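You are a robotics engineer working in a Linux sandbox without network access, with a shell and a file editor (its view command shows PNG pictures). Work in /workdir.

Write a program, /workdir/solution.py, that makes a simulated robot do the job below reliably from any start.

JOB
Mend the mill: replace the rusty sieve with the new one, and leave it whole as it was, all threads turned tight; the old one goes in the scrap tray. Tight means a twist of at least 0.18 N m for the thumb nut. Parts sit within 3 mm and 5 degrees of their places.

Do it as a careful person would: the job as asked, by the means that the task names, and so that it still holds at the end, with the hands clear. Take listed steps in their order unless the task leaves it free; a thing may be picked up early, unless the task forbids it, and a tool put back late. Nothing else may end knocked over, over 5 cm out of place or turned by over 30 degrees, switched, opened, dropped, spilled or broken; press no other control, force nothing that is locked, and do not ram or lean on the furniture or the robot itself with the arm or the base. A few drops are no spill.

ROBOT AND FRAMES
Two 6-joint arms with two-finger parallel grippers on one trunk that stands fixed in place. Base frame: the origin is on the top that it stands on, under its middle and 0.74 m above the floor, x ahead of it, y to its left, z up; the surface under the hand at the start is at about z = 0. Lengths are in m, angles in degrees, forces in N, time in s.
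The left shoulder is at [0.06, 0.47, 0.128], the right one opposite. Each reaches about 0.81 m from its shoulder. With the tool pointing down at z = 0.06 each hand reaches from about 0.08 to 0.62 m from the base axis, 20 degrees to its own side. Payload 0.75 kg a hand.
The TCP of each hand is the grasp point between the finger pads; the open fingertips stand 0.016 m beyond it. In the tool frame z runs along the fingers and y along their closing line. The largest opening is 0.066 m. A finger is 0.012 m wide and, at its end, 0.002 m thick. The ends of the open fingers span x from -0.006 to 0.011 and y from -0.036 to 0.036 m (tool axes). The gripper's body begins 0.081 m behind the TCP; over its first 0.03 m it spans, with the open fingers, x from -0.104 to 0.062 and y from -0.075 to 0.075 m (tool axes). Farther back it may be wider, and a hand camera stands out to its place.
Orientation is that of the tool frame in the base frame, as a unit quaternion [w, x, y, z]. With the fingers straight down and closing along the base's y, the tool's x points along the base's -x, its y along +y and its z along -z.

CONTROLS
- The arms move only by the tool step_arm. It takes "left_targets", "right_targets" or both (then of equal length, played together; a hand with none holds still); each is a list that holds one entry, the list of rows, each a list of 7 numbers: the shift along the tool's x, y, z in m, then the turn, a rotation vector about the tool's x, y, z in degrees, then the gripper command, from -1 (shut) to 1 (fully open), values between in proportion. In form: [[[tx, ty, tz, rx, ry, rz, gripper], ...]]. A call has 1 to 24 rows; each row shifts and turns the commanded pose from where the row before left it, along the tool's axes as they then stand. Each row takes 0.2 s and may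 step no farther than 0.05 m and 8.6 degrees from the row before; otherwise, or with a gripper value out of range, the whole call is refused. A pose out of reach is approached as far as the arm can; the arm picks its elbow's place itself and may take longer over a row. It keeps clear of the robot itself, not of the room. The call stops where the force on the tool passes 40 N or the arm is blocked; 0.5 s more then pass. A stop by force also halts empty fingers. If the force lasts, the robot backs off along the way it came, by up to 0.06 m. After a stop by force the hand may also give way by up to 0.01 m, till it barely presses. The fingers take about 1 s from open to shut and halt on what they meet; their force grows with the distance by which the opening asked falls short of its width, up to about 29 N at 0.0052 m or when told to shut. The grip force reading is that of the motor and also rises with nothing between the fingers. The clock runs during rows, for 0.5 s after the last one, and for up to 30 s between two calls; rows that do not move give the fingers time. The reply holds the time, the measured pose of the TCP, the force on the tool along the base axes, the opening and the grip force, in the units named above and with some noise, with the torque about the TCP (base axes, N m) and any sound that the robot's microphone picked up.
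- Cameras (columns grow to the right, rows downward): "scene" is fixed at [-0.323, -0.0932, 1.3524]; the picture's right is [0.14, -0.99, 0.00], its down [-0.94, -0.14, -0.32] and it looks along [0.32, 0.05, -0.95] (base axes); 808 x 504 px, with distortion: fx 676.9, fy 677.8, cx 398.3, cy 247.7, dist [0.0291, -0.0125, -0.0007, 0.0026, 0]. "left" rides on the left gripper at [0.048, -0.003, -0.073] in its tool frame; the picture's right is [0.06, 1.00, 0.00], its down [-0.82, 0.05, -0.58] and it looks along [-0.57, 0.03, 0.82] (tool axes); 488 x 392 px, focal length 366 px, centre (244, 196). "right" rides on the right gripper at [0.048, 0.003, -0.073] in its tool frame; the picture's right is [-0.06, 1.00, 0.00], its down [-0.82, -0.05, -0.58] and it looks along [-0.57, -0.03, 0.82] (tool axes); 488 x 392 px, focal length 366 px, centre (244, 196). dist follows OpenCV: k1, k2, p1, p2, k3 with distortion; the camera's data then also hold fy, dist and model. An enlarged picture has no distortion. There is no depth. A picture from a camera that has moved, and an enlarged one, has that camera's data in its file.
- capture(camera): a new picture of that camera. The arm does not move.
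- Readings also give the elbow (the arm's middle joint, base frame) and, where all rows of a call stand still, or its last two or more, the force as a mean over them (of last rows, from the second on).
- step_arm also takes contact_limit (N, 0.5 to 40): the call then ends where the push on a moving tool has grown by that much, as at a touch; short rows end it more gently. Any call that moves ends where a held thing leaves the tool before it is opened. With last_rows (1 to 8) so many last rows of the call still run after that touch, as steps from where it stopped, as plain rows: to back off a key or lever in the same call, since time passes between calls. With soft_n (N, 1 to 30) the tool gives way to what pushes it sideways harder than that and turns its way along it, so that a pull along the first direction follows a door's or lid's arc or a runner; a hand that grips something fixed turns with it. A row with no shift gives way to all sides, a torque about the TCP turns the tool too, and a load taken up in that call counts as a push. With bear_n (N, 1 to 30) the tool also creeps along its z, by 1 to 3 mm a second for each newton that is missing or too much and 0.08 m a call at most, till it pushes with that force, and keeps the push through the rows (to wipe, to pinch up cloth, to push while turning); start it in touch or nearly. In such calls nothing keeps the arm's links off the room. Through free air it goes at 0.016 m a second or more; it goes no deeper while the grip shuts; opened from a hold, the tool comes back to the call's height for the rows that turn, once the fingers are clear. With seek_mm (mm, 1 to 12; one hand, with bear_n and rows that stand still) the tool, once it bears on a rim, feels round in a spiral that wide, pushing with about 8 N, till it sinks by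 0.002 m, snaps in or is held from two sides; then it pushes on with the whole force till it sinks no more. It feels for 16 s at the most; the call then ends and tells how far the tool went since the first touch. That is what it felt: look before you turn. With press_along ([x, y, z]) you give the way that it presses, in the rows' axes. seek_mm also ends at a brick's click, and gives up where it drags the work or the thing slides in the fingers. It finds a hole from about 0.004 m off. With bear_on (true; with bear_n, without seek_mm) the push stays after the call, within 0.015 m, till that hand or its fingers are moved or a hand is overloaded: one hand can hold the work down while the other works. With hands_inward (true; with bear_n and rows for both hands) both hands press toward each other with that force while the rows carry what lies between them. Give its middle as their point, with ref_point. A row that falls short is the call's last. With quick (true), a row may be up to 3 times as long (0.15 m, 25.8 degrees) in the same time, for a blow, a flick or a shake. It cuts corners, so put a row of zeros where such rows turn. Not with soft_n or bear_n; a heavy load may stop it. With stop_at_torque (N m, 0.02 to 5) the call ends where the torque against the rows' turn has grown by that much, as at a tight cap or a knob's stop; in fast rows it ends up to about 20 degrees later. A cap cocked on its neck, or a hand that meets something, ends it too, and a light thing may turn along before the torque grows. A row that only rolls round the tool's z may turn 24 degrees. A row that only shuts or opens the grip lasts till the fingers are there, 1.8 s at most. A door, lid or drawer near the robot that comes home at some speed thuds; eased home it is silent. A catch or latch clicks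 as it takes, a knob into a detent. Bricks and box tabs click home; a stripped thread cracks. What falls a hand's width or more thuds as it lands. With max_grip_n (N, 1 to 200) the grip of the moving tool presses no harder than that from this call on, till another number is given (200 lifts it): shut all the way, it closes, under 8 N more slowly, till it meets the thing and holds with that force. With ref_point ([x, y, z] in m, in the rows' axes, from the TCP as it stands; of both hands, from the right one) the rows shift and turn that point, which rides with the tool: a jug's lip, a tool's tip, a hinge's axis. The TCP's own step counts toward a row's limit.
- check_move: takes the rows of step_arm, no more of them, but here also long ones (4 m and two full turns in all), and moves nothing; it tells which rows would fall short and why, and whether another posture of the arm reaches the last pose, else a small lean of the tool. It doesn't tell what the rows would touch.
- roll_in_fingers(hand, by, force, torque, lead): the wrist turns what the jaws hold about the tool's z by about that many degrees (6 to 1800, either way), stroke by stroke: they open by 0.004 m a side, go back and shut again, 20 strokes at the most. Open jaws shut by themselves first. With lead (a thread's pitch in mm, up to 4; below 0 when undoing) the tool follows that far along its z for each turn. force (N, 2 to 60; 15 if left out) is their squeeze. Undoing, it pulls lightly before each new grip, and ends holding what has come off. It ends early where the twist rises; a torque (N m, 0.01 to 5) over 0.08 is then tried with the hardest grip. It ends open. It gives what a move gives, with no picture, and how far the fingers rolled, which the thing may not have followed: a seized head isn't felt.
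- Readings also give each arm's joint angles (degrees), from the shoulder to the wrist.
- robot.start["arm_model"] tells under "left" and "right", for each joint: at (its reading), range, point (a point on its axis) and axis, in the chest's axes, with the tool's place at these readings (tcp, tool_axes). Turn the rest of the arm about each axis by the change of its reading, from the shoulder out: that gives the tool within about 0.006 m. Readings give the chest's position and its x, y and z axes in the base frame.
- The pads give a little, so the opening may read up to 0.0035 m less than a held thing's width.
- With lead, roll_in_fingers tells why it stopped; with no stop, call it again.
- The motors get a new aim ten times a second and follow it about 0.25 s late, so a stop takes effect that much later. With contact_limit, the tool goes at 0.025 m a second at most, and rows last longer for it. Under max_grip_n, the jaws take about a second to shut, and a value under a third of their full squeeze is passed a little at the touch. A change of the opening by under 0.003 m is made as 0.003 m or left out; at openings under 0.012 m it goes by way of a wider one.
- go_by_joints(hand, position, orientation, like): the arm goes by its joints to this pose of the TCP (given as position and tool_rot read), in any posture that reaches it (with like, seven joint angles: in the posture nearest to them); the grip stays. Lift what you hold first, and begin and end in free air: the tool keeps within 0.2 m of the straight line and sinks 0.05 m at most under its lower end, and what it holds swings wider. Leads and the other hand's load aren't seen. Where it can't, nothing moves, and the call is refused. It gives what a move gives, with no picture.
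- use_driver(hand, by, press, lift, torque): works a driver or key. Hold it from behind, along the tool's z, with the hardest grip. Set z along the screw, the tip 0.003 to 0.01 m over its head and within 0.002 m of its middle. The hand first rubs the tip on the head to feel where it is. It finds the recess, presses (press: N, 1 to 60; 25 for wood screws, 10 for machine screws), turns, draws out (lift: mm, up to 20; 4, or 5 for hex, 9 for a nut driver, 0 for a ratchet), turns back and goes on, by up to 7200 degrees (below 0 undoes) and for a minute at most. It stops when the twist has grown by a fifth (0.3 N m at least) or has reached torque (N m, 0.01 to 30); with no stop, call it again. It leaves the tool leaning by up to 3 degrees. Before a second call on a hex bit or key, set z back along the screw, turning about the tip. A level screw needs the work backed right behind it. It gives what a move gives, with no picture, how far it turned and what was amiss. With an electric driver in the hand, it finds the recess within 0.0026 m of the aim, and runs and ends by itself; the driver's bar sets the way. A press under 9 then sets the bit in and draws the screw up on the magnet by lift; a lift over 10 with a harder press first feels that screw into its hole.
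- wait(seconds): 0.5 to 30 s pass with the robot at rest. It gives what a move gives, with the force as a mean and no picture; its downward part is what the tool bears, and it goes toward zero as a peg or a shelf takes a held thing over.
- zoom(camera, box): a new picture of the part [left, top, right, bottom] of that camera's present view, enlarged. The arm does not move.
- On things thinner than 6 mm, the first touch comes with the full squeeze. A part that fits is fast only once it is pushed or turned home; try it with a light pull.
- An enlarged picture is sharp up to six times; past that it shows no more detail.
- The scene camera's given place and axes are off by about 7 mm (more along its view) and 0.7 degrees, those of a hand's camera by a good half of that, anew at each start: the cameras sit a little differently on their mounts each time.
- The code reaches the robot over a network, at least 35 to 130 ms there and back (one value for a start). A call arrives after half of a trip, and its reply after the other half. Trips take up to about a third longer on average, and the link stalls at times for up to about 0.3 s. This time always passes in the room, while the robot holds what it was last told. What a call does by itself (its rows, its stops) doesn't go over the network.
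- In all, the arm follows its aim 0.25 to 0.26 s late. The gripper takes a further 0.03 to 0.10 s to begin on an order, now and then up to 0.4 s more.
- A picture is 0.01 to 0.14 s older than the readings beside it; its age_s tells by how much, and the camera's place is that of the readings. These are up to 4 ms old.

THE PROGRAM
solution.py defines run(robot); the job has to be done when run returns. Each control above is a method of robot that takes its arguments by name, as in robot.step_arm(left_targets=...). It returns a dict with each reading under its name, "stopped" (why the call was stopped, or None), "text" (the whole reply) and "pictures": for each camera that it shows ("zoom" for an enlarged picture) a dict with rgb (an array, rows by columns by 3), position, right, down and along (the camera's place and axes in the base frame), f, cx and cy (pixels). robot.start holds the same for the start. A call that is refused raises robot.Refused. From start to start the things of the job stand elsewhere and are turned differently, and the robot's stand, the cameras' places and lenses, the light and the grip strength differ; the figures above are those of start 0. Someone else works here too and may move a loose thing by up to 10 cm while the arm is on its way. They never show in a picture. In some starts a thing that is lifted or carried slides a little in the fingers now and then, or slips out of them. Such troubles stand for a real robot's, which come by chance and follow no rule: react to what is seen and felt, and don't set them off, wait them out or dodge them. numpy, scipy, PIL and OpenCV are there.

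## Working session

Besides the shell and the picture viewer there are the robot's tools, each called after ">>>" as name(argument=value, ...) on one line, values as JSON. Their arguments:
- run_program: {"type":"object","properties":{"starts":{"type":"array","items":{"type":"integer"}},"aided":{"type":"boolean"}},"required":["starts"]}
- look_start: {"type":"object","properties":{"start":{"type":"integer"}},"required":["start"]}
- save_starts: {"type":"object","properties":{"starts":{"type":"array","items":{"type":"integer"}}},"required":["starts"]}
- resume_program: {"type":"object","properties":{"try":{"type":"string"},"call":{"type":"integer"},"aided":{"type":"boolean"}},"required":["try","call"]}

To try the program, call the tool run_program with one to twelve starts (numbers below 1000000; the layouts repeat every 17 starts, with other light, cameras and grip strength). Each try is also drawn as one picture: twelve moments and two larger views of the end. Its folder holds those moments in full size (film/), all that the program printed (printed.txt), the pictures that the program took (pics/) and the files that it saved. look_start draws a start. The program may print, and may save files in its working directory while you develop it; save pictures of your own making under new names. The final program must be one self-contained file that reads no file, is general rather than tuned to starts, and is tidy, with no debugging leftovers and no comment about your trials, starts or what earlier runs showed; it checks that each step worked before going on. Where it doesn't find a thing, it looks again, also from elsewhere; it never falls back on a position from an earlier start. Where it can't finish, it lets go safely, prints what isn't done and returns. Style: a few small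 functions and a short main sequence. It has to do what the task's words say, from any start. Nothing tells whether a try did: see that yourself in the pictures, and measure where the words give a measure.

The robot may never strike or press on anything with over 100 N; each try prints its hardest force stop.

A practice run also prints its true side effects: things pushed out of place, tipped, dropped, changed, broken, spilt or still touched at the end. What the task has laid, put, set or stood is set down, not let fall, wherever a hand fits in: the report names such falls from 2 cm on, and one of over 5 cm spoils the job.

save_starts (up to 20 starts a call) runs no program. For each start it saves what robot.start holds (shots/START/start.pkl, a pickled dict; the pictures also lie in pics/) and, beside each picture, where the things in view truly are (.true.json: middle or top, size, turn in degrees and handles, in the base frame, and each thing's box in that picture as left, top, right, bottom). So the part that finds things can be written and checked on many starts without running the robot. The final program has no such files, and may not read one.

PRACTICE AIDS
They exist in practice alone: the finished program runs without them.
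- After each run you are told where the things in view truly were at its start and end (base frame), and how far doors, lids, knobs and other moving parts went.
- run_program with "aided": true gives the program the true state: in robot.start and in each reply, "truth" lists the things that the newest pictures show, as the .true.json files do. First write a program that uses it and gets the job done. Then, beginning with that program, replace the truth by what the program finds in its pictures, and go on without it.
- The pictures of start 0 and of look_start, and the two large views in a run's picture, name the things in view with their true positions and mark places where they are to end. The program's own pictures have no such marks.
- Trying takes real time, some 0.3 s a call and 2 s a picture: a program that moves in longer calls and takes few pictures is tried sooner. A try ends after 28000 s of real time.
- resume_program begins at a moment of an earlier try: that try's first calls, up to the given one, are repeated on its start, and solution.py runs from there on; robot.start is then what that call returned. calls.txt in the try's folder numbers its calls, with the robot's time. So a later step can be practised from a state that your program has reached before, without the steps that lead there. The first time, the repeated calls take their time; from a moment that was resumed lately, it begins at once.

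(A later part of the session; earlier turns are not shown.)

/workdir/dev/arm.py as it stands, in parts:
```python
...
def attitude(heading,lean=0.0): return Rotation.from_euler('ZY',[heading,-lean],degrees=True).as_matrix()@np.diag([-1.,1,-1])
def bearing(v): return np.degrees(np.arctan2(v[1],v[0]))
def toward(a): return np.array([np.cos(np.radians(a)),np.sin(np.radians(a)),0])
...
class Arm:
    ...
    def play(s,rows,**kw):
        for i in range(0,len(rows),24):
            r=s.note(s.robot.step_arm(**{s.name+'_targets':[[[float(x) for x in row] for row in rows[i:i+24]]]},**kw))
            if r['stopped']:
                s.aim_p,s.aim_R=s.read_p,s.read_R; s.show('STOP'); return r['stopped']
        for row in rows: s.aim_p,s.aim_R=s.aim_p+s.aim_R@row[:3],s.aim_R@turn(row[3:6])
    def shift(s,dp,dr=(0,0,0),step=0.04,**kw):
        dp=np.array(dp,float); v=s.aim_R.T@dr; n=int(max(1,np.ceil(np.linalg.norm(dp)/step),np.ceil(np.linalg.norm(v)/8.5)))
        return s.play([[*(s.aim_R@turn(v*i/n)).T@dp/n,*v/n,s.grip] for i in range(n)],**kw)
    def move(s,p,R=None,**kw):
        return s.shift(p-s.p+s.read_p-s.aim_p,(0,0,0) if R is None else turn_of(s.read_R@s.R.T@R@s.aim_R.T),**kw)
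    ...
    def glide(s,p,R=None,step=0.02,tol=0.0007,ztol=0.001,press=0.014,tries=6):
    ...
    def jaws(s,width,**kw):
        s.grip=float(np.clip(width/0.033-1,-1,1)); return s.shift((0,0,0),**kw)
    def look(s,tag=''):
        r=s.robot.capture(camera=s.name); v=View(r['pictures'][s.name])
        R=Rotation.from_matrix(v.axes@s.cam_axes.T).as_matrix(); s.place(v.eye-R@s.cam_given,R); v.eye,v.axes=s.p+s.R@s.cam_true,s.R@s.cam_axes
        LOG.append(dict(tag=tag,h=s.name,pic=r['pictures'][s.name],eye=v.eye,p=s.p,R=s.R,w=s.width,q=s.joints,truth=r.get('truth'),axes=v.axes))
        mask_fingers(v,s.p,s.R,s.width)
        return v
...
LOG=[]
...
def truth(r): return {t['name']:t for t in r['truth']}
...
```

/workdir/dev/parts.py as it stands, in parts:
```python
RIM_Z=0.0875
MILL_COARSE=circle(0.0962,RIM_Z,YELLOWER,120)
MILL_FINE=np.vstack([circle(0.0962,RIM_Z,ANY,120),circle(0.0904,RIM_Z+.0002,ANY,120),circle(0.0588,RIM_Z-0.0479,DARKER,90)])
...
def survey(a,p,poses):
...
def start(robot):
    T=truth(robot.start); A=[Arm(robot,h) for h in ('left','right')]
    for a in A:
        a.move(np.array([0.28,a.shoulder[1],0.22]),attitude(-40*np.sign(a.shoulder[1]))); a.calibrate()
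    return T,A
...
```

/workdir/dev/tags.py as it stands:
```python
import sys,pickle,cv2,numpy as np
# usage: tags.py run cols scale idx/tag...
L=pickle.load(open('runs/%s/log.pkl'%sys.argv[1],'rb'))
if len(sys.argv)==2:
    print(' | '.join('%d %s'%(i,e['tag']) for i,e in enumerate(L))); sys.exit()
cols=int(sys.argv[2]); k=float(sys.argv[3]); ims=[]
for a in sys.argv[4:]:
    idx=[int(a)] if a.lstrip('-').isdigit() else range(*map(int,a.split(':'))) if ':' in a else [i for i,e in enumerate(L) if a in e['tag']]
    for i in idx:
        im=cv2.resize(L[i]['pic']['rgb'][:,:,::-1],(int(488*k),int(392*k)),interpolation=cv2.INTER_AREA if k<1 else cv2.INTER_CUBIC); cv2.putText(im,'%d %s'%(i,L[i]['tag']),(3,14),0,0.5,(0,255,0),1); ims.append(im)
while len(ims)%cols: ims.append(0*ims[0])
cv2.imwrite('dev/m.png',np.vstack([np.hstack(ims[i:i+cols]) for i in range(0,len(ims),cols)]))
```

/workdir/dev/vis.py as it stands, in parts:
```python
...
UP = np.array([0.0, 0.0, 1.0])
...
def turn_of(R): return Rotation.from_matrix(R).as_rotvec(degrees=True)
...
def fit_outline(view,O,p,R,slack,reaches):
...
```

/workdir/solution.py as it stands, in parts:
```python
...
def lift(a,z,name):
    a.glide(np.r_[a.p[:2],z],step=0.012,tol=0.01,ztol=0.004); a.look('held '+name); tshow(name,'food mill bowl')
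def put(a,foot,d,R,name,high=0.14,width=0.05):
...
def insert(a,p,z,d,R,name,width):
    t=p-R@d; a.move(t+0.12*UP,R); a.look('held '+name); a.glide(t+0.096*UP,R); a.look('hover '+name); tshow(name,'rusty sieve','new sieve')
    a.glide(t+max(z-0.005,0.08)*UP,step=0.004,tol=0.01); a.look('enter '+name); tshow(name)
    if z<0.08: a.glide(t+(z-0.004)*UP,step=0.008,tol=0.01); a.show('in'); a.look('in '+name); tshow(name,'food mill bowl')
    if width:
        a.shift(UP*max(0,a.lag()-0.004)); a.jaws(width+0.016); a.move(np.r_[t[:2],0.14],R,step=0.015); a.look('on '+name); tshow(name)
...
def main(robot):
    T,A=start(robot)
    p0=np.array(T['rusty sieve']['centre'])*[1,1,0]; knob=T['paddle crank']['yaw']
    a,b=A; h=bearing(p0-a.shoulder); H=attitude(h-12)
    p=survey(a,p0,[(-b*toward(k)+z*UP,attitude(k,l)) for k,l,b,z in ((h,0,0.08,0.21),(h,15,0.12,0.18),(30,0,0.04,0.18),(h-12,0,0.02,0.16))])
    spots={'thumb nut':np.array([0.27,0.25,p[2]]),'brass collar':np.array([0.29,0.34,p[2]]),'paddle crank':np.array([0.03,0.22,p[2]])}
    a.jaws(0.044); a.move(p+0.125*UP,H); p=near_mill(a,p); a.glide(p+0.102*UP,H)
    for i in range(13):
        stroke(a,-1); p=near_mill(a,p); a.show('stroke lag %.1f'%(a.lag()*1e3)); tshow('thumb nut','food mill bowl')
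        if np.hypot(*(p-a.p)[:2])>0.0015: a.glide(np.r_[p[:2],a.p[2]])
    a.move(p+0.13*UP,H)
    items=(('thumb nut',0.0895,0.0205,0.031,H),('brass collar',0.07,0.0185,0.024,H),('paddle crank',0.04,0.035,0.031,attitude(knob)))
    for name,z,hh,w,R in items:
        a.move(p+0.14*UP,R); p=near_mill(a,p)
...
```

View /workdir/dev/m.png

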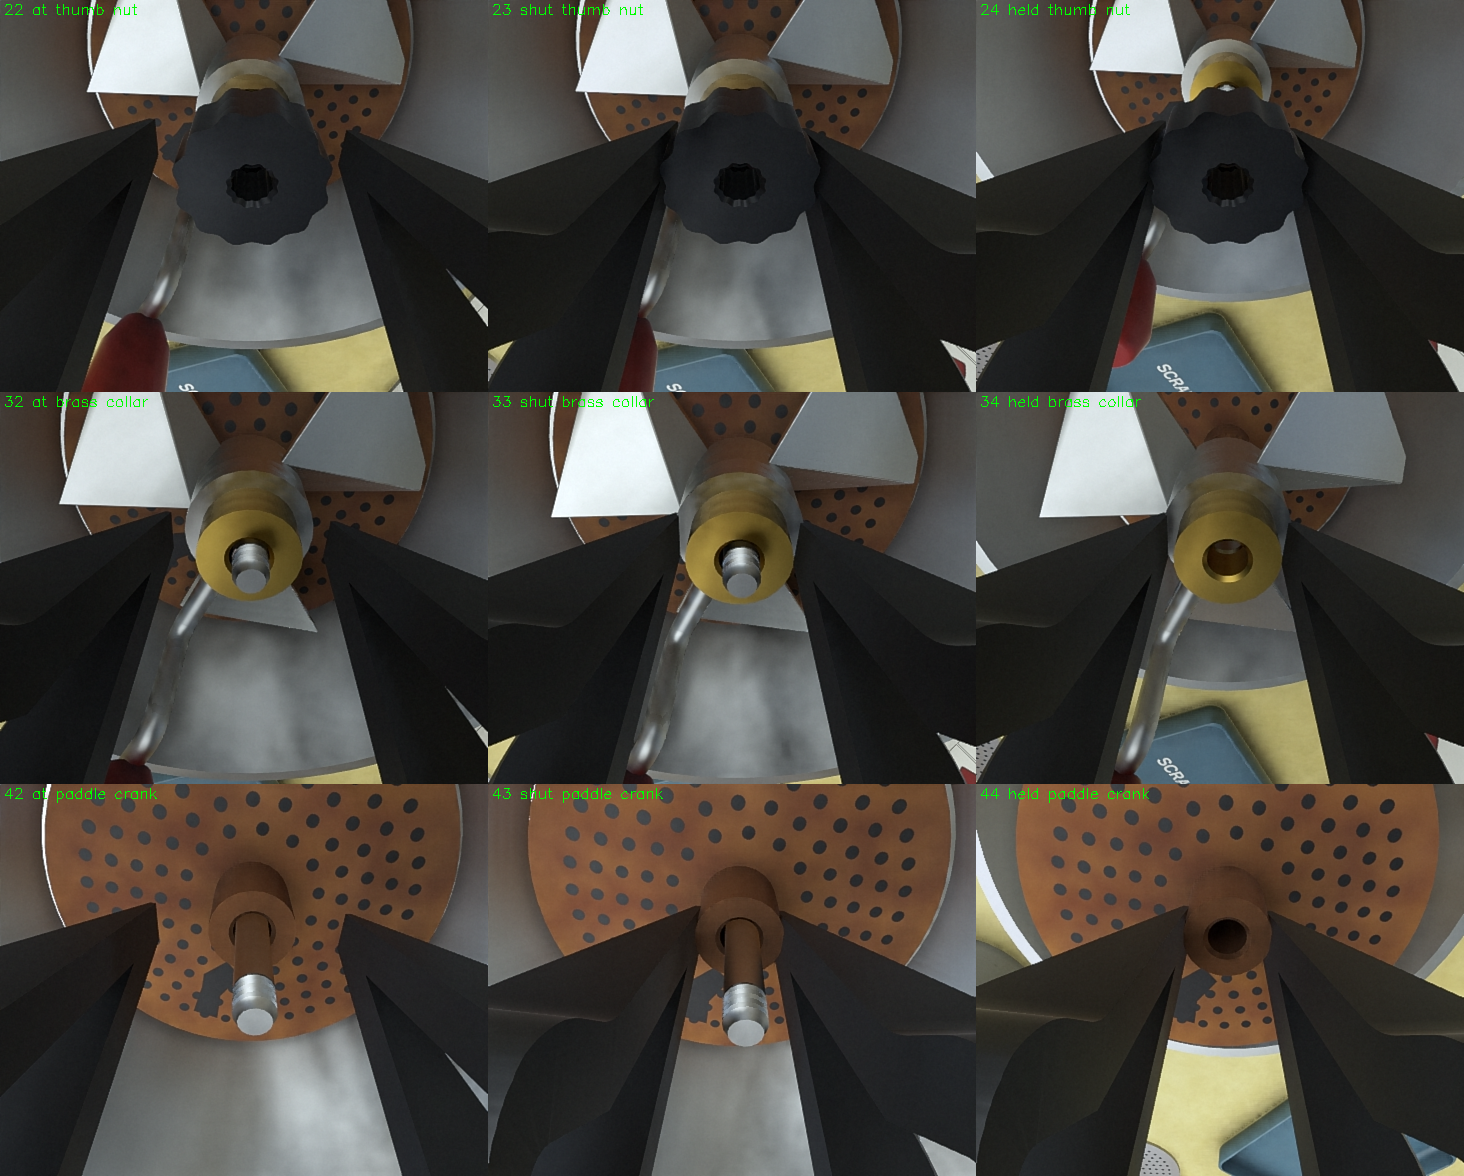

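```bash
cd /workdir; python3 dev/tags.py 011_start12 4 0.75 25 28 29 35 38 39 48 63 64 65 87 98; grep -E '^sieve|true new' runs/011_start12/printed.txt | head; python3 - <<'E'
import json,glob
for s in (12,13,3,4,7,16):
    t=json.load(open(glob.glob('/workdir/shots/%d/pics/*scene.true.json'%s)[0]))
    t=t if isinstance(t,list) else t.get('things',t)
    print(s,[(x['name'],x.get('centre')) for x in t if 'new' in x['name']])
E
for s in 13 3 4 7 16; do grep -m1 'true new' runs/011_start$s/printed.txt; done
```

```text
sieve [ 113.06 -247.19    1.25] [5.88 1.71] 0.03 5
sieve [ 111.77 -247.83    1.04] [2.81 0.29] 0.03 4
   true new sieve [0.116, -0.245, 0.012] -119.0 0 [0.0, 0.024]
   true new sieve [0.116, -0.245, 0.012] -119.0 0 [0.0, 0.024]
   true new sieve [0.116, -0.245, 0.012] -119.0 0 [0.0, 0.024]
   true new sieve [0.116, -0.245, 0.012] -119.0 0 [0.0, 0.024]
   true new sieve [0.116, -0.245, 0.012] -119.0 0 [0.0, 0.024]
   true new sieve [0.116, -0.245, 0.012] -119.0 0 [0.0, 0.024]
   true new sieve [0.116, -0.245, 0.012] -119.0 0 [0.0, 0.024]
   true new sieve [0.116, -0.245, 0.012] -119.0 0 [0.0, 0.024]
12 [('new sieve', [0.116, -0.245, 0.012])]
13 [('new sieve', [0.044, -0.167, 0.012])]
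3 [('new sieve', [0.009, -0.202, 0.012])]
4 [('new sieve', [0.021, -0.238, 0.012])]
7 [('new sieve', [0.02, -0.232, 0.012])]
16 [('new sieve', [0.072, -0.261, 0.012])]
   true new sieve [0.044, -0.168, 0.012] -105.0 0 [0.0, 0.024]
   true new sieve [0.01, -0.202, 0.012] -96.0 0 [0.0, 0.024]
   true new sieve [0.021, -0.238, 0.012] -76.0 0 [0.0, 0.024]
   true new sieve [0.02, -0.233, 0.012] -75.0 0 [0.0, 0.024]
   true new sieve [0.072, -0.262, 0.012] -103.0 0 [0.0, 0.024]
```

View /workdir/dev/m.png

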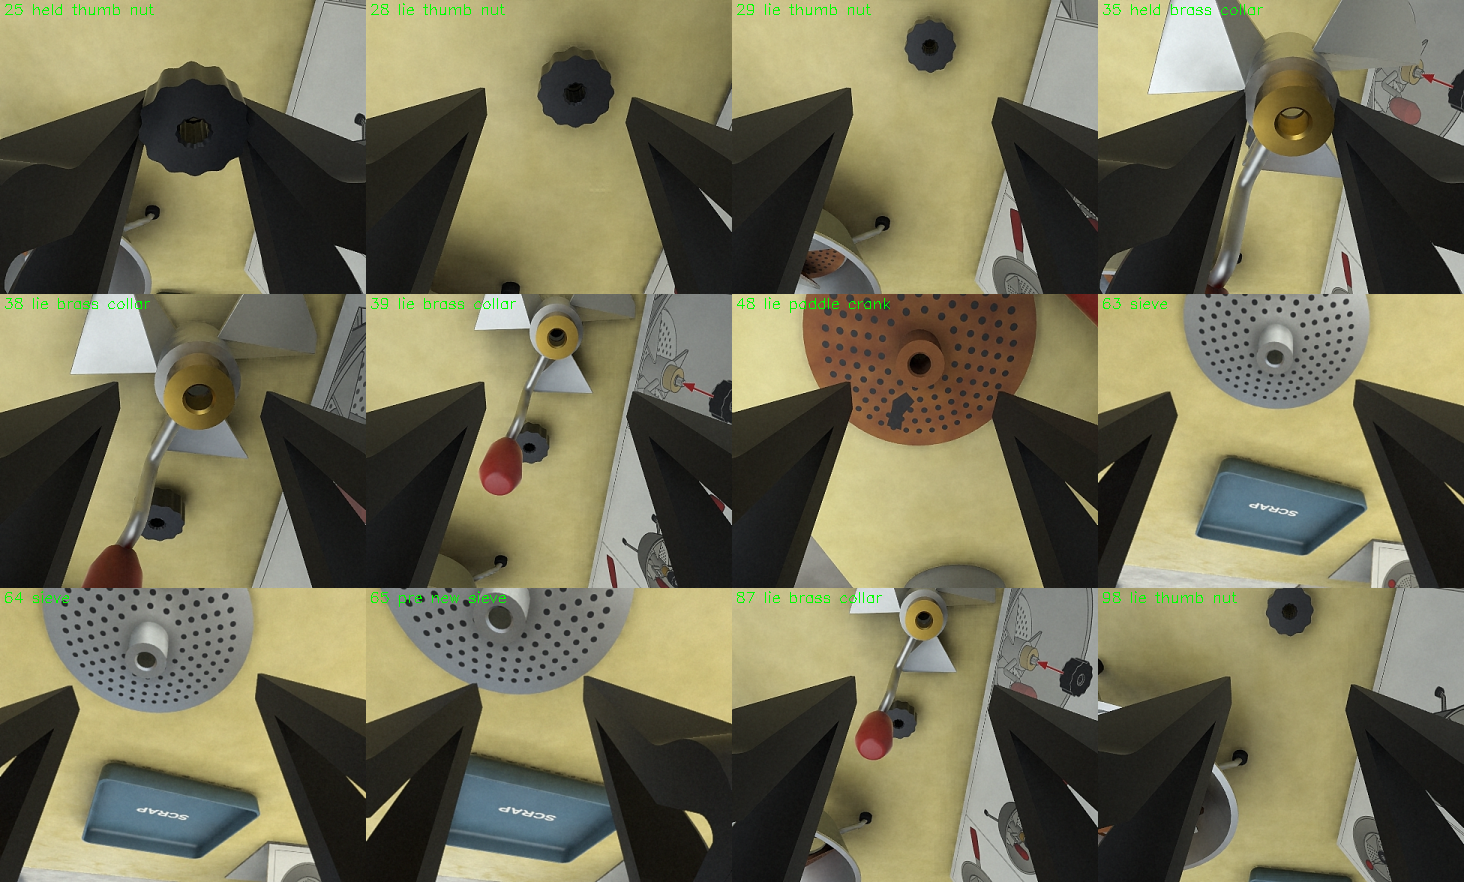

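```bash
cd /workdir; sed -i 's/^RIM_Z=0.0875/RIM_Z=0.084/' dev/parts.py; cat dev/vis.py dev/arm.py dev/parts.py > solution.py; cat >> solution.py <<'E'
def near_mill(a,p):
    v=a.look('mill'); p,R,q,vis=fit_outline(v,MILL_FINE,p,np.eye(3),[.003,.003,.001,.3,.3,0],(12,8,4,2,2)); LOG[-1]['mill']=(p,R)
    c=p+R@[0,0,.08]-.08*UP; print('mill',c*1e3,round(q,2)); return c
def rep(a,tag):
    a.look(tag); T=truth(LOG[-1]); r=a.reply
    print('%s j7 %.1f lag %.1f Tz %.2f Fz %.1f w %.4f'%(tag,a.joints[6],turn_of(a.read_R.T@a.aim_R)[2],a.torque[2],a.force[2],a.width),[T[n]['yaw'] if n in T else None for n in ('thumb nut','brass collar','paddle crank','food mill bowl')],[l[:150] for l in r['text'].split('\n') if not l.startswith(('left','right','chest','time_s','stops so'))])
def roll(a,deg,n,**k): return a.play([[0,0,0,0,0,deg,a.grip]]*n,**k)
def main(robot):
    T,A=start(robot)
    p0=np.array(T['rusty sieve']['centre'])*[1,1,0]; mode={0.021:0,0.009:1,0.02:2,0.044:3}[T['new sieve']['centre'][0]]
    a,b=A; h=bearing(p0-a.shoulder); H=attitude(-20)
    p=survey(a,p0,[(-b*toward(k)+z*UP,attitude(k,l)) for k,l,b,z in ((h,0,0.08,0.21),(h,15,0.12,0.18),(30,0,0.04,0.18),(h-12,0,0.02,0.16))])
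    a.jaws(0.044); a.move(p+0.125*UP,H); p=near_mill(a,p); a.glide(p+0.103*UP,H,step=0.008); a.jaws(0); rep(a,'shut')
    if mode!=1: a.shift(-0.006*UP)
    for i in range(8): roll(a,-3,1); rep(a,'undo')
    roll(a,-22,3); rep(a,'undo')
    if mode<2:
        roll(a,20,2); rep(a,'do')
        for i in range(28): roll(a,4,1); rep(a,'do')
    else:
        for t in (0.2,0.3,0.4):
            roll(a,22.5 if mode==2 else 7.5,7 if mode==2 else 21,stop_at_torque=t); rep(a,'do %g'%t)
            for i in range(6): roll(a,-3,1); rep(a,'undo')
            roll(a,-22,3); rep(a,'undo')
        roll(a,7.5,21,stop_at_torque=0.3); rep(a,'last')
    a.jaws(0.05); a.move(p+0.18*UP)
E
```

```text
(no output)
```

>>> run_program(starts=[4,3,7,13], aided=true)

```text
start 4: the program ran to its end; ended at 57 s after 100 calls; force stops 0; side effects: none; picture: runs/012_start4/film.png
truly, at the start (base frame, m): food mill bowl middle [0.21, 0.118, 0.046], turned -88.0 degrees; new sieve middle [0.021, -0.238, 0.012], turned -76.0 degrees; paddle crank middle [0.207, 0.056, 0.088], turned -108.0 degrees; thumb nut middle [0.213, 0.069, 0.091], turned -88.0 degrees; rusty sieve middle [0.213, 0.069, 0.048], turned -88.0 degrees; scrap top [0.234, -0.237, 0.004], turned -54.0 degrees; food mill leaflet middle [0.494, -0.037, 0.133], turned -91.0 degrees; scrap tray middle [0.234, -0.237, 0.011], turned -54.0 degrees
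truly, at the end (base frame, m): food mill bowl middle [0.212, 0.117, 0.046], turned -89.0 degrees; new sieve middle [0.021, -0.238, 0.012], turned -76.0 degrees; paddle crank middle [0.207, 0.055, 0.088], turned -110.0 degrees; brass collar middle [0.214, 0.068, 0.076], turned -90.0 degrees; thumb nut middle [0.214, 0.068, 0.091], turned -128.0 degrees; rusty sieve middle [0.214, 0.068, 0.048], turned -89.0 degrees; scrap top [0.234, -0.237, 0.004], turned -54.0 degrees; food mill leaflet middle [0.494, -0.037, 0.133], turned -91.0 degrees; scrap tray middle [0.234, -0.237, 0.011], turned -54.0 degrees

start 3: the program ran to its end; ended at 70 s after 104 calls; force stops 0; side effects: none; picture: runs/012_start3/film.png
truly, at the start (base frame, m): food mill bowl middle [0.192, 0.084, 0.046], turned -93.0 degrees; new sieve middle [0.009, -0.202, 0.012], turned -96.0 degrees; paddle crank middle [0.184, 0.023, 0.088], turned -113.0 degrees; thumb nut middle [0.191, 0.035, 0.091], turned -93.0 degrees; rusty sieve middle [0.191, 0.035, 0.048], turned -93.0 degrees; scrap top [0.209, -0.186, 0.004], turned -79.0 degrees; food mill leaflet middle [0.469, 0.018, 0.133], turned -100.0 degrees; scrap tray middle [0.209, -0.186, 0.011], turned -79.0 degrees
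truly, at the end (base frame, m): food mill bowl middle [0.198, 0.084, 0.046], turned -100.0 degrees; new sieve middle [0.009, -0.202, 0.012], turned -96.0 degrees; paddle crank middle [0.182, 0.024, 0.088], turned -120.0 degrees; brass collar middle [0.191, 0.035, 0.076], turned -100.0 degrees; thumb nut middle [0.191, 0.035, 0.091], turned -141.0 degrees; rusty sieve middle [0.191, 0.035, 0.048], turned -100.0 degrees; scrap top [0.209, -0.186, 0.004], turned -79.0 degrees; scrap tray middle [0.209, -0.186, 0.011], turned -79.0 degrees; food mill leaflet middle [0.469, 0.018, 0.133], turned -100.0 degrees

start 7: the program ran to its end; ended at 64 s after 93 calls; force stops 0; side effects: none; picture: runs/012_start7/film.png
truly, at the start (base frame, m): food mill bowl middle [0.19, 0.076, 0.046], turned -101.0 degrees; new sieve middle [0.02, -0.232, 0.012], turned -75.0 degrees; paddle crank middle [0.174, 0.016, 0.088], turned -121.0 degrees; thumb nut middle [0.182, 0.027, 0.091], turned -101.0 degrees; rusty sieve middle [0.182, 0.027, 0.048], turned -101.0 degrees; scrap top [0.207, -0.268, 0.004], turned -94.0 degrees; food mill leaflet middle [0.471, 0.029, 0.133], turned -83.0 degrees; scrap tray middle [0.207, -0.268, 0.011], turned -94.0 degrees
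truly, at the end (base frame, m): food mill bowl middle [0.229, 0.039, 0.046], turned -170.0 degrees; new sieve middle [0.02, -0.232, 0.012], turned -75.0 degrees; paddle crank middle [0.167, 0.033, 0.088], turned 171.0 degrees; brass collar middle [0.181, 0.029, 0.076], turned -169.0 degrees; thumb nut middle [0.181, 0.029, 0.091], turned 168.0 degrees; rusty sieve middle [0.181, 0.029, 0.048], turned -170.0 degrees; scrap top [0.207, -0.268, 0.004], turned -94.0 degrees; food mill leaflet middle [0.471, 0.029, 0.133], turned -83.0 degrees; scrap tray middle [0.207, -0.268, 0.011], turned -94.0 degrees

start 13: the program ran to its end; ended at 69 s after 94 calls; force stops 0; side effects: none; picture: runs/012_start13/film.png
truly, at the start (base frame, m): food mill bowl middle [0.216, 0.112, 0.046], turned -80.0 degrees; new sieve middle [0.044, -0.167, 0.012], turned -105.0 degrees; paddle crank middle [0.222, 0.05, 0.088], turned -100.0 degrees; thumb nut middle [0.226, 0.064, 0.091], turned -80.0 degrees; rusty sieve middle [0.226, 0.064, 0.048], turned -80.0 degrees; scrap top [0.227, -0.261, 0.004], turned -92.0 degrees; food mill leaflet middle [0.486, 0.159, 0.133], turned -92.0 degrees; scrap tray middle [0.227, -0.261, 0.011], turned -92.0 degrees; canning jar middle [0.54, 0.47, 0.059], turned -76.0 degrees
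truly, at the end (base frame, m): food mill bowl middle [0.219, 0.113, 0.046], turned -85.0 degrees; new sieve middle [0.044, -0.167, 0.012], turned -105.0 degrees; paddle crank middle [0.219, 0.051, 0.088], turned -105.0 degrees; brass collar middle [0.224, 0.064, 0.076], turned -85.0 degrees; thumb nut middle [0.224, 0.064, 0.091], turned -105.0 degrees; rusty sieve middle [0.224, 0.064, 0.048], turned -85.0 degrees; scrap top [0.227, -0.261, 0.004], turned -92.0 degrees; food mill leaflet middle [0.486, 0.159, 0.133], turned -92.0 degrees; scrap tray middle [0.227, -0.261, 0.011], turned -92.0 degrees
```

```bash
cd /workdir; for s in 4 3 7 13; do echo == $s; grep -E '^(shut|undo|do|last|offs)' runs/012_start$s/printed.txt | cut -c1-200; done
```

```text
== 4
offsets [ 0.41  0.14  0.15 -2.63  0.32 -4.43] [214.78  70.66  -0.52] res 0.8
shut j7 53.1 lag -0.0 Tz 0.00 Fz 7.1 w 0.0285 [-88.0, -88.0, -108.0, -88.0] []
undo j7 55.7 lag -0.4 Tz -0.13 Fz 17.7 w 0.0285 [-85.0, -88.0, -108.0, -88.0] []
undo j7 58.7 lag -0.3 Tz -0.11 Fz 13.9 w 0.0285 [-82.0, -88.0, -108.0, -88.0] []
undo j7 61.6 lag -0.5 Tz -0.15 Fz 14.6 w 0.0285 [-79.0, -88.0, -108.0, -88.0] []
undo j7 64.8 lag -0.4 Tz -0.09 Fz 16.2 w 0.0285 [-76.0, -88.0, -108.0, -88.0] []
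undo j7 67.8 lag -0.3 Tz -0.09 Fz 14.4 w 0.0285 [-73.0, -88.0, -108.0, -88.0] []
undo j7 71.0 lag -0.1 Tz -0.09 Fz 17.5 w 0.0285 [-70.0, -88.0, -108.0, -88.0] []
undo j7 74.1 lag -0.1 Tz -0.05 Fz 14.6 w 0.0285 [-67.0, -88.0, -108.0, -88.0] []
undo j7 77.1 lag -0.1 Tz -0.05 Fz 15.0 w 0.0285 [-64.0, -88.0, -108.0, -88.0] []
undo j7 142.9 lag -0.4 Tz -0.12 Fz 17.6 w 0.0285 [2.0, -88.0, -108.0, -88.0] []
do j7 103.7 lag 0.6 Tz 0.00 Fz 14.4 w 0.0285 [-37.0, -88.0, -108.0, -88.0] []
do j7 99.8 lag 0.7 Tz 0.04 Fz 9.8 w 0.0285 [-41.0, -88.0, -108.0, -88.0] []
do j7 95.7 lag 0.5 Tz 0.07 Fz 10.7 w 0.0285 [-45.0, -88.0, -108.0, -88.0] []
do j7 91.8 lag 0.6 Tz 0.07 Fz 10.6 w 0.0285 [-49.0, -88.0, -108.0, -88.0] []
do j7 87.8 lag 0.5 Tz 0.07 Fz 10.6 w 0.0285 [-53.0, -88.0, -108.0, -88.0] []
do j7 83.8 lag 0.6 Tz 0.05 Fz 11.0 w 0.0285 [-57.0, -88.0, -108.0, -88.0] []
do j7 79.7 lag 0.6 Tz 0.09 Fz 10.2 w 0.0285 [-61.0, -88.0, -108.0, -88.0] []
do j7 76.0 lag 0.8 Tz 0.07 Fz 12.7 w 0.0285 [-65.0, -88.0, -108.0, -88.0] []
do j7 71.9 lag 0.7 Tz 0.08 Fz 12.6 w 0.0285 [-69.0, -88.0, -108.0, -88.0] []
do j7 67.9 lag 0.8 Tz 0.13 Fz 12.7 w 0.0285 [-73.0, -88.0, -108.0, -88.0] []
do j7 64.0 lag 0.8 Tz 0.10 Fz 12.1 w 0.0285 [-77.0, -88.0, -108.0, -88.0] []
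do j7 60.0 lag 0.8 Tz 0.08 Fz 13.6 w 0.0285 [-81.0, -88.0, -108.0, -88.0] []
do j7 55.9 lag 0.8 Tz 0.07 Fz 11.8 w 0.0285 [-85.0, -88.0, -108.0, -88.0] []
do j7 52.2 lag 1.0 Tz 0.16 Fz 12.8 w 0.0285 [-89.0, -88.0, -108.0, -88.0] []
do j7 48.5 lag 1.3 Tz 0.20 Fz 13.4 w 0.0285 [-92.0, -88.0, -108.0, -88.0] []
do j7 44.3 lag 1.1 Tz 0.24 Fz 13.2 w 0.0285 [-97.0, -88.0, -108.0, -88.0] []
do j7 40.8 lag 1.6 Tz 0.29 Fz 13.3 w 0.0285 [-100.0, -88.0, -108.0, -88.0] []
do j7 37.0 lag 1.8 Tz 0.32 Fz 13.2 w 0.0285 [-104.0, -88.0, -108.0, -88.0] []
do j7 33.0 lag 1.8 Tz 0.36 Fz 12.7 w 0.0285 [-108.0, -88.0, -108.0, -88.0] []
do j7 29.3 lag 2.2 Tz 0.43 Fz 12.3 w 0.0285 [-111.0, -88.0, -108.0, -88.0] []
do j7 25.5 lag 2.4 Tz 0.50 Fz 12.6 w 0.0285 [-114.0, -88.0, -108.0, -88.0] []
do j7 21.5 lag 2.4 Tz 0.56 Fz 11.7 w 0.0288 [-117.0, -88.0, -108.0, -88.0] []
do j7 17.9 lag 2.8 Tz 0.59 Fz 12.0 w 0.0288 [-120.0, -88.0, -108.0, -88.0] []
do j7 14.3 lag 3.2 Tz 0.73 Fz 12.5 w 0.0288 [-123.0, -88.0, -108.0, -88.0] []
do j7 10.3 lag 3.2 Tz 0.78 Fz 13.3 w 0.0291 [-125.0, -88.0, -108.0, -88.0] []
do j7 6.3 lag 3.2 Tz 0.78 Fz 15.5 w 0.0298 [-126.0, -88.0, -108.0, -88.0] []
do j7 2.1 lag 3.1 Tz 0.75 Fz 13.6 w 0.0301 [-126.0, -89.0, -109.0, -88.0] []
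do j7 -2.1 lag 2.9 Tz 0.72 Fz 14.1 w 0.0304 [-127.0, -89.0, -109.0, -89.0] []
do j7 -6.3 lag 2.6 Tz 0.66 Fz 12.0 w 0.0307 [-128.0, -90.0, -110.0, -89.0] []
== 3
offsets [-0.22 -0.25  0.3   1.44 -0.5   3.38] [191.64  34.22  -1.16] res 0.81
shut j7 49.8 lag 0.1 Tz 0.01 Fz -0.1 w 0.0291 [-93.0, -93.0, -113.0, -93.0] []
undo j7 51.8 lag -0.7 Tz -0.19 Fz 0.1 w 0.0291 [-90.0, -93.0, -113.0, -93.0] []
undo j7 54.9 lag -0.7 Tz -0.15 Fz 3.5 w 0.0291 [-87.0, -93.0, -113.0, -93.0] []
undo j7 58.0 lag -0.7 Tz -0.13 Fz 3.4 w 0.0291 [-84.0, -93.0, -113.0, -93.0] []
undo j7 61.1 lag -0.5 Tz -0.07 Fz 5.9 w 0.0291 [-81.0, -93.0, -113.0, -93.0] []
undo j7 63.9 lag -0.7 Tz -0.12 Fz 3.2 w 0.0291 [-78.0, -93.0, -113.0, -93.0] []
undo j7 67.2 lag -0.4 Tz -0.09 Fz 3.6 w 0.0291 [-75.0, -93.0, -113.0, -93.0] []
undo j7 70.0 lag -0.6 Tz -0.10 Fz 4.5 w 0.0291 [-72.0, -93.0, -113.0, -93.0] []
undo j7 73.3 lag -0.3 Tz -0.10 Fz 2.3 w 0.0291 [-69.0, -93.0, -113.0, -93.0] []
undo j7 138.9 lag -0.4 Tz -0.03 Fz 4.4 w 0.0291 [-2.0, -93.0, -113.0, -93.0] []
do j7 100.7 lag 0.5 Tz 0.08 Fz 1.7 w 0.0288 [-41.0, -93.0, -113.0, -93.0] []
do j7 96.2 lag 0.5 Tz 0.08 Fz 2.2 w 0.0288 [-45.0, -93.0, -113.0, -93.0] []
do j7 92.3 lag 0.4 Tz 0.05 Fz 5.4 w 0.0288 [-49.0, -93.0, -113.0, -93.0] []
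do j7 88.0 lag 0.2 Tz 0.05 Fz 2.2 w 0.0288 [-53.0, -93.0, -113.0, -93.0] []
do j7 84.0 lag 0.2 Tz 0.05 Fz 5.8 w 0.0288 [-57.0, -93.0, -113.0, -93.0] []
do j7 80.0 lag 0.3 Tz 0.02 Fz 1.8 w 0.0288 [-61.0, -93.0, -113.0, -93.0] []
do j7 76.2 lag 0.4 Tz 0.05 Fz 1.5 w 0.0288 [-64.0, -93.0, -113.0, -93.0] []
do j7 72.2 lag 0.3 Tz 0.06 Fz 5.6 w 0.0288 [-68.0, -93.0, -113.0, -93.0] []
do j7 68.2 lag 0.5 Tz 0.10 Fz 5.3 w 0.0288 [-72.0, -93.0, -113.0, -93.0] []
do j7 64.4 lag 0.5 Tz 0.08 Fz 6.0 w 0.0288 [-76.0, -93.0, -113.0, -93.0] []
do j7 60.3 lag 0.5 Tz 0.10 Fz 6.5 w 0.0288 [-80.0, -93.0, -113.0, -93.0] []
do j7 56.5 lag 0.7 Tz 0.14 Fz 0.3 w 0.0288 [-83.0, -93.0, -113.0, -93.0] []
do j7 52.3 lag 0.6 Tz 0.12 Fz 1.4 w 0.0288 [-87.0, -93.0, -113.0, -93.0] []
do j7 48.5 lag 0.8 Tz 0.12 Fz 0.4 w 0.0288 [-91.0, -93.0, -113.0, -93.0] []
do j7 44.8 lag 1.1 Tz 0.16 Fz -0.4 w 0.0288 [-95.0, -93.0, -113.0, -93.0] []
do j7 40.8 lag 1.0 Tz 0.20 Fz 4.8 w 0.0288 [-99.0, -93.0, -113.0, -93.0] []
do j7 37.1 lag 1.3 Tz 0.24 Fz 0.0 w 0.0288 [-102.0, -93.0, -113.0, -93.0] []
do j7 33.0 lag 1.3 Tz 0.30 Fz -1.0 w 0.0285 [-106.0, -93.0, -113.0, -93.0] []
do j7 29.3 lag 1.5 Tz 0.31 Fz 5.9 w 0.0285 [-109.0, -93.0, -113.0, -93.0] []
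do j7 25.6 lag 1.9 Tz 0.40 Fz -0.2 w 0.0285 [-112.0, -93.0, -113.0, -93.0] []
do j7 21.9 lag 2.1 Tz 0.52 Fz -0.7 w 0.0285 [-115.0, -93.0, -113.0, -93.0] []
do j7 18.0 lag 2.1 Tz 0.49 Fz 1.5 w 0.0285 [-119.0, -93.0, -113.0, -93.0] []
do j7 14.3 lag 2.5 Tz 0.58 Fz 4.3 w 0.0285 [-122.0, -93.0, -113.0, -93.0] []
do j7 9.9 lag 2.2 Tz 0.55 Fz 1.4 w 0.0288 [-125.0, -93.0, -113.0, -93.0] []
do j7 6.7 lag 3.0 Tz 0.74 Fz 7.6 w 0.0288 [-128.0, -93.0, -113.0, -93.0] []
do j7 2.2 lag 2.5 Tz 0.59 Fz 0.5 w 0.0288 [-132.0, -95.0, -115.0, -95.0] []
do j7 -1.0 lag 3.3 Tz 0.82 Fz 5.3 w 0.0288 [-134.0, -97.0, -117.0, -96.0] []
do j7 -5.0 lag 3.2 Tz 0.82 Fz 3.1 w 0.0291 [-138.0, -100.0, -120.0, -99.0] []
do j7 -8.3 lag 3.9 Tz 0.92 Fz 5.4 w 0.0291 [-141.0, -100.0, -120.0, -99.0] []
== 7
offsets [ 0.47  0.01  0.76 -1.77 -0.35  0.93] [182.16  28.76  -1.24] res 0.82
shut j7 53.2 lag -0.1 Tz 0.05 Fz 0.6 w 0.0305 [-101.0, -101.0, -121.0, -101.0] []
undo j7 55.3 lag -1.1 Tz -0.18 Fz 7.3 w 0.0305 [-99.0, -101.0, -121.0, -101.0] []
undo j7 58.2 lag -1.2 Tz -0.17 Fz 7.1 w 0.0305 [-96.0, -101.0, -121.0, -101.0] []
undo j7 61.5 lag -0.8 Tz -0.15 Fz 6.7 w 0.0305 [-92.0, -101.0, -121.0, -101.0] []
undo j7 64.3 lag -1.0 Tz -0.17 Fz 9.3 w 0.0305 [-90.0, -101.0, -121.0, -101.0] []
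undo j7 67.2 lag -1.1 Tz -0.15 Fz 9.0 w 0.0305 [-87.0, -101.0, -121.0, -101.0] []
undo j7 70.6 lag -0.8 Tz -0.06 Fz 17.2 w 0.0305 [-83.0, -101.0, -121.0, -101.0] []
undo j7 73.7 lag -0.7 Tz -0.11 Fz 11.2 w 0.0305 [-80.0, -101.0, -121.0, -101.0] []
undo j7 76.6 lag -0.7 Tz -0.13 Fz 11.6 w 0.0305 [-77.0, -101.0, -121.0, -101.0] []
undo j7 142.6 lag -0.4 Tz -0.09 Fz 16.1 w 0.0304 [-10.0, -101.0, -121.0, -101.0] []
do 0.2 j7 10.4 lag 0.1 Tz -0.52 Fz 0.4 w 0.0287 [-131.0, -101.0, -121.0, -101.0] ['stopped in row 7 (left hand): the torque grew by the amount asked; the commanded pose is now the measured one']
undo j7 13.9 lag 0.5 Tz -0.48 Fz 4.3 w 0.0287 [-128.0, -101.0, -121.0, -101.0] []
undo j7 17.0 lag 0.7 Tz -0.37 Fz -3.2 w 0.0287 [-125.0, -100.0, -120.0, -100.0] []
undo j7 20.1 lag 0.7 Tz -0.33 Fz -0.6 w 0.0287 [-122.0, -100.0, -120.0, -100.0] []
undo j7 23.0 lag 0.6 Tz -0.38 Fz -4.1 w 0.0287 [-119.0, -100.0, -120.0, -100.0] []
undo j7 26.5 lag 1.2 Tz -0.32 Fz -4.9 w 0.0287 [-115.0, -100.0, -120.0, -100.0] []
undo j7 29.5 lag 1.2 Tz -0.23 Fz 1.5 w 0.0287 [-112.0, -100.0, -120.0, -100.0] []
undo j7 95.8 lag 1.7 Tz -0.10 Fz 5.2 w 0.0287 [-46.0, -100.0, -120.0, -100.0] []
do 0.3 j7 -31.8 lag 0.2 Tz -0.43 Fz 1.8 w 0.0288 [-172.0, -148.0, -168.0, -148.0] ['stopped in row 7 (left hand): the torque grew by the amount asked; the commanded pose is now the measured one']
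undo j7 -28.7 lag 0.2 Tz -0.43 Fz -1.4 w 0.0287 [-170.0, -147.0, -167.0, -147.0] []
undo j7 -25.6 lag 0.3 Tz -0.41 Fz -0.5 w 0.0287 [-167.0, -147.0, -167.0, -147.0] []
undo j7 -22.3 lag 0.7 Tz -0.31 Fz -3.1 w 0.0287 [-163.0, -147.0, -167.0, -147.0] []
undo j7 -19.1 lag 0.8 Tz -0.29 Fz -1.3 w 0.0287 [-160.0, -147.0, -167.0, -147.0] []
undo j7 -16.0 lag 0.9 Tz -0.24 Fz -0.3 w 0.0287 [-157.0, -147.0, -167.0, -147.0] []
undo j7 -12.7 lag 1.3 Tz -0.16 Fz 3.0 w 0.0287 [-154.0, -147.0, -167.0, -147.0] []
undo j7 53.6 lag 1.9 Tz 0.01 Fz -0.3 w 0.0287 [-87.0, -147.0, -167.0, -147.0] []
do 0.4 j7 -52.4 lag 0.6 Tz -0.23 Fz -9.5 w 0.0287 [167.0, -169.0, 171.0, -169.0] ['stopped in row 7 (left hand): the torque grew by the amount asked; the commanded pose is now the measured one']
undo j7 -49.4 lag 0.1 Tz -0.43 Fz -1.3 w 0.0286 [169.0, -168.0, 171.0, -169.0] []
undo j7 -46.4 lag 0.1 Tz -0.39 Fz 2.2 w 0.0287 [172.0, -168.0, 171.0, -169.0] []
undo j7 -43.0 lag 0.5 Tz -0.30 Fz -1.0 w 0.0286 [176.0, -168.0, 171.0, -169.0] []
undo j7 -40.2 lag 0.3 Tz -0.29 Fz -1.7 w 0.0286 [178.0, -168.0, 171.0, -169.0] []
undo j7 -37.0 lag 0.5 Tz -0.29 Fz 1.6 w 0.0286 [-178.0, -168.0, 171.0, -169.0] []
undo j7 -33.4 lag 1.1 Tz -0.15 Fz -8.2 w 0.0287 [-175.0, -169.0, 171.0, -169.0] []
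undo j7 32.5 lag 1.4 Tz -0.01 Fz 2.2 w 0.0286 [-108.0, -169.0, 171.0, -169.0] []
last j7 -51.9 lag 0.0 Tz -0.32 Fz 0.7 w 0.0286 [168.0, -169.0, 170.0, -170.0] ['stopped in row 12 (left hand): the torque grew by the amount asked; the commanded pose is now the measured one']
== 13
offsets [ 0.35 -0.17  0.28 -0.87 -0.95  1.62] [227.42  64.32  -0.79] res 1.11
shut j7 45.6 lag -0.2 Tz -0.02 Fz 5.6 w 0.0294 [-80.0, -80.0, -100.0, -80.0] []
undo j7 48.4 lag -0.5 Tz -0.13 Fz 12.7 w 0.0290 [-80.0, -80.0, -100.0, -80.0] []
undo j7 51.3 lag -0.6 Tz -0.13 Fz 9.8 w 0.0287 [-79.0, -80.0, -100.0, -80.0] []
undo j7 54.3 lag -0.6 Tz -0.20 Fz 16.7 w 0.0287 [-77.0, -80.0, -100.0, -80.0] []
undo j7 57.1 lag -0.7 Tz -0.18 Fz 15.7 w 0.0287 [-74.0, -80.0, -100.0, -80.0] []
undo j7 60.2 lag -0.7 Tz -0.17 Fz 13.5 w 0.0287 [-71.0, -80.0, -100.0, -80.0] []
undo j7 63.1 lag -0.8 Tz -0.17 Fz 15.5 w 0.0287 [-68.0, -80.0, -100.0, -80.0] []
undo j7 66.6 lag -0.3 Tz -0.13 Fz 16.7 w 0.0287 [-65.0, -80.0, -100.0, -80.0] []
undo j7 69.5 lag -0.4 Tz -0.11 Fz 14.3 w 0.0287 [-62.0, -80.0, -100.0, -80.0] []
undo j7 135.1 lag -0.6 Tz -0.08 Fz 11.9 w 0.0287 [3.0, -80.0, -100.0, -80.0] []
do 0.2 j7 37.0 lag 0.1 Tz -0.32 Fz 2.8 w 0.0287 [-95.0, -80.0, -100.0, -80.0] ['stopped in row 14 (left hand): the torque grew by the amount asked; the commanded pose is now the measured one']
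undo j7 40.2 lag 0.4 Tz -0.28 Fz 4.6 w 0.0287 [-92.0, -80.0, -100.0, -80.0] []
undo j7 43.3 lag 0.4 Tz -0.21 Fz 2.2 w 0.0287 [-89.0, -80.0, -100.0, -80.0] []
undo j7 46.4 lag 0.5 Tz -0.22 Fz 5.8 w 0.0287 [-86.0, -80.0, -100.0, -80.0] []
undo j7 49.5 lag 0.6 Tz -0.22 Fz 4.6 w 0.0287 [-83.0, -80.0, -100.0, -80.0] []
undo j7 52.7 lag 0.8 Tz -0.14 Fz 3.5 w 0.0287 [-80.0, -80.0, -100.0, -80.0] []
undo j7 56.0 lag 1.1 Tz -0.15 Fz 3.8 w 0.0287 [-77.0, -80.0, -100.0, -80.0] []
undo j7 121.7 lag 1.0 Tz -0.06 Fz 3.9 w 0.0287 [-11.0, -80.0, -100.0, -80.0] []
do 0.3 j7 29.1 lag 0.1 Tz -0.40 Fz 2.1 w 0.0287 [-104.0, -82.0, -102.0, -82.0] ['stopped in row 14 (left hand): the torque grew by the amount asked; the commanded pose is now the measured one']
undo j7 32.8 lag 0.7 Tz -0.35 Fz -4.2 w 0.0287 [-100.0, -82.0, -102.0, -82.0] []
undo j7 35.7 lag 0.6 Tz -0.30 Fz 3.3 w 0.0287 [-98.0, -82.0, -102.0, -82.0] []
undo j7 38.7 lag 0.5 Tz -0.32 Fz 4.0 w 0.0287 [-95.0, -82.0, -102.0, -82.0] []
undo j7 41.8 lag 0.7 Tz -0.23 Fz 3.9 w 0.0287 [-92.0, -82.0, -102.0, -82.0] []
undo j7 45.0 lag 0.9 Tz -0.20 Fz 0.9 w 0.0287 [-88.0, -82.0, -102.0, -82.0] []
undo j7 48.1 lag 1.0 Tz -0.17 Fz 1.3 w 0.0287 [-85.0, -82.0, -102.0, -82.0] []
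undo j7 114.5 lag 1.4 Tz -0.09 Fz 5.6 w 0.0287 [-19.0, -82.0, -102.0, -82.0] []
do 0.4 j7 23.2 lag 0.0 Tz -0.35 Fz 1.4 w 0.0287 [-109.0, -84.0, -104.0, -84.0] ['stopped in row 13 (left hand): the torque grew by the amount asked; the commanded pose is now the measured one']
undo j7 26.0 lag -0.3 Tz -0.40 Fz -2.1 w 0.0287 [-108.0, -84.0, -104.0, -84.0] []
undo j7 29.1 lag -0.1 Tz -0.38 Fz 1.8 w 0.0287 [-105.0, -83.0, -104.0, -84.0] []
undo j7 32.5 lag 0.3 Tz -0.34 Fz 1.8 w 0.0287 [-101.0, -83.0, -104.0, -84.0] []
undo j7 35.4 lag 0.1 Tz -0.22 Fz 2.8 w 0.0287 [-98.0, -83.0, -104.0, -84.0] []
undo j7 38.5 lag 0.3 Tz -0.23 Fz 2.7 w 0.0287 [-95.0, -83.0, -104.0, -84.0] []
undo j7 41.7 lag 0.4 Tz -0.26 Fz 3.3 w 0.0287 [-92.0, -83.0, -104.0, -84.0] []
undo j7 107.8 lag 1.0 Tz -0.06 Fz 0.3 w 0.0287 [-25.0, -83.0, -104.0, -84.0] []
last j7 28.0 lag 0.1 Tz -0.40 Fz 1.8 w 0.0287 [-105.0, -85.0, -105.0, -85.0] ['stopped in row 12 (left hand): the torque grew by the amount asked; the commanded pose is now the measured one']
```

```bash
cd /workdir; cat > dev/t1.py <<'E'
import pickle,cv2,numpy as np
ims=[]
for s in (16,12,3,7):
    L=pickle.load(open('runs/011_start%d/log.pkl'%s,'rb'))
    row=[]
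    for i in (10,21,26,99,31):
        e=L[i]; im=e['pic']['rgb'][:,:,::-1]
        y=0 if i in(21,99,31) else 50
        im=im[y:y+230,124:364]; im=np.uint8(255*(im/255.)**0.6)
        row.append(cv2.resize(im,None,fx=1.25,fy=1.25,interpolation=cv2.INTER_CUBIC))
    ims.append(np.hstack(row))
cv2.imwrite('dev/m.png',np.vstack(ims))
E
python3 dev/t1.py
```

```text
(no output)
```

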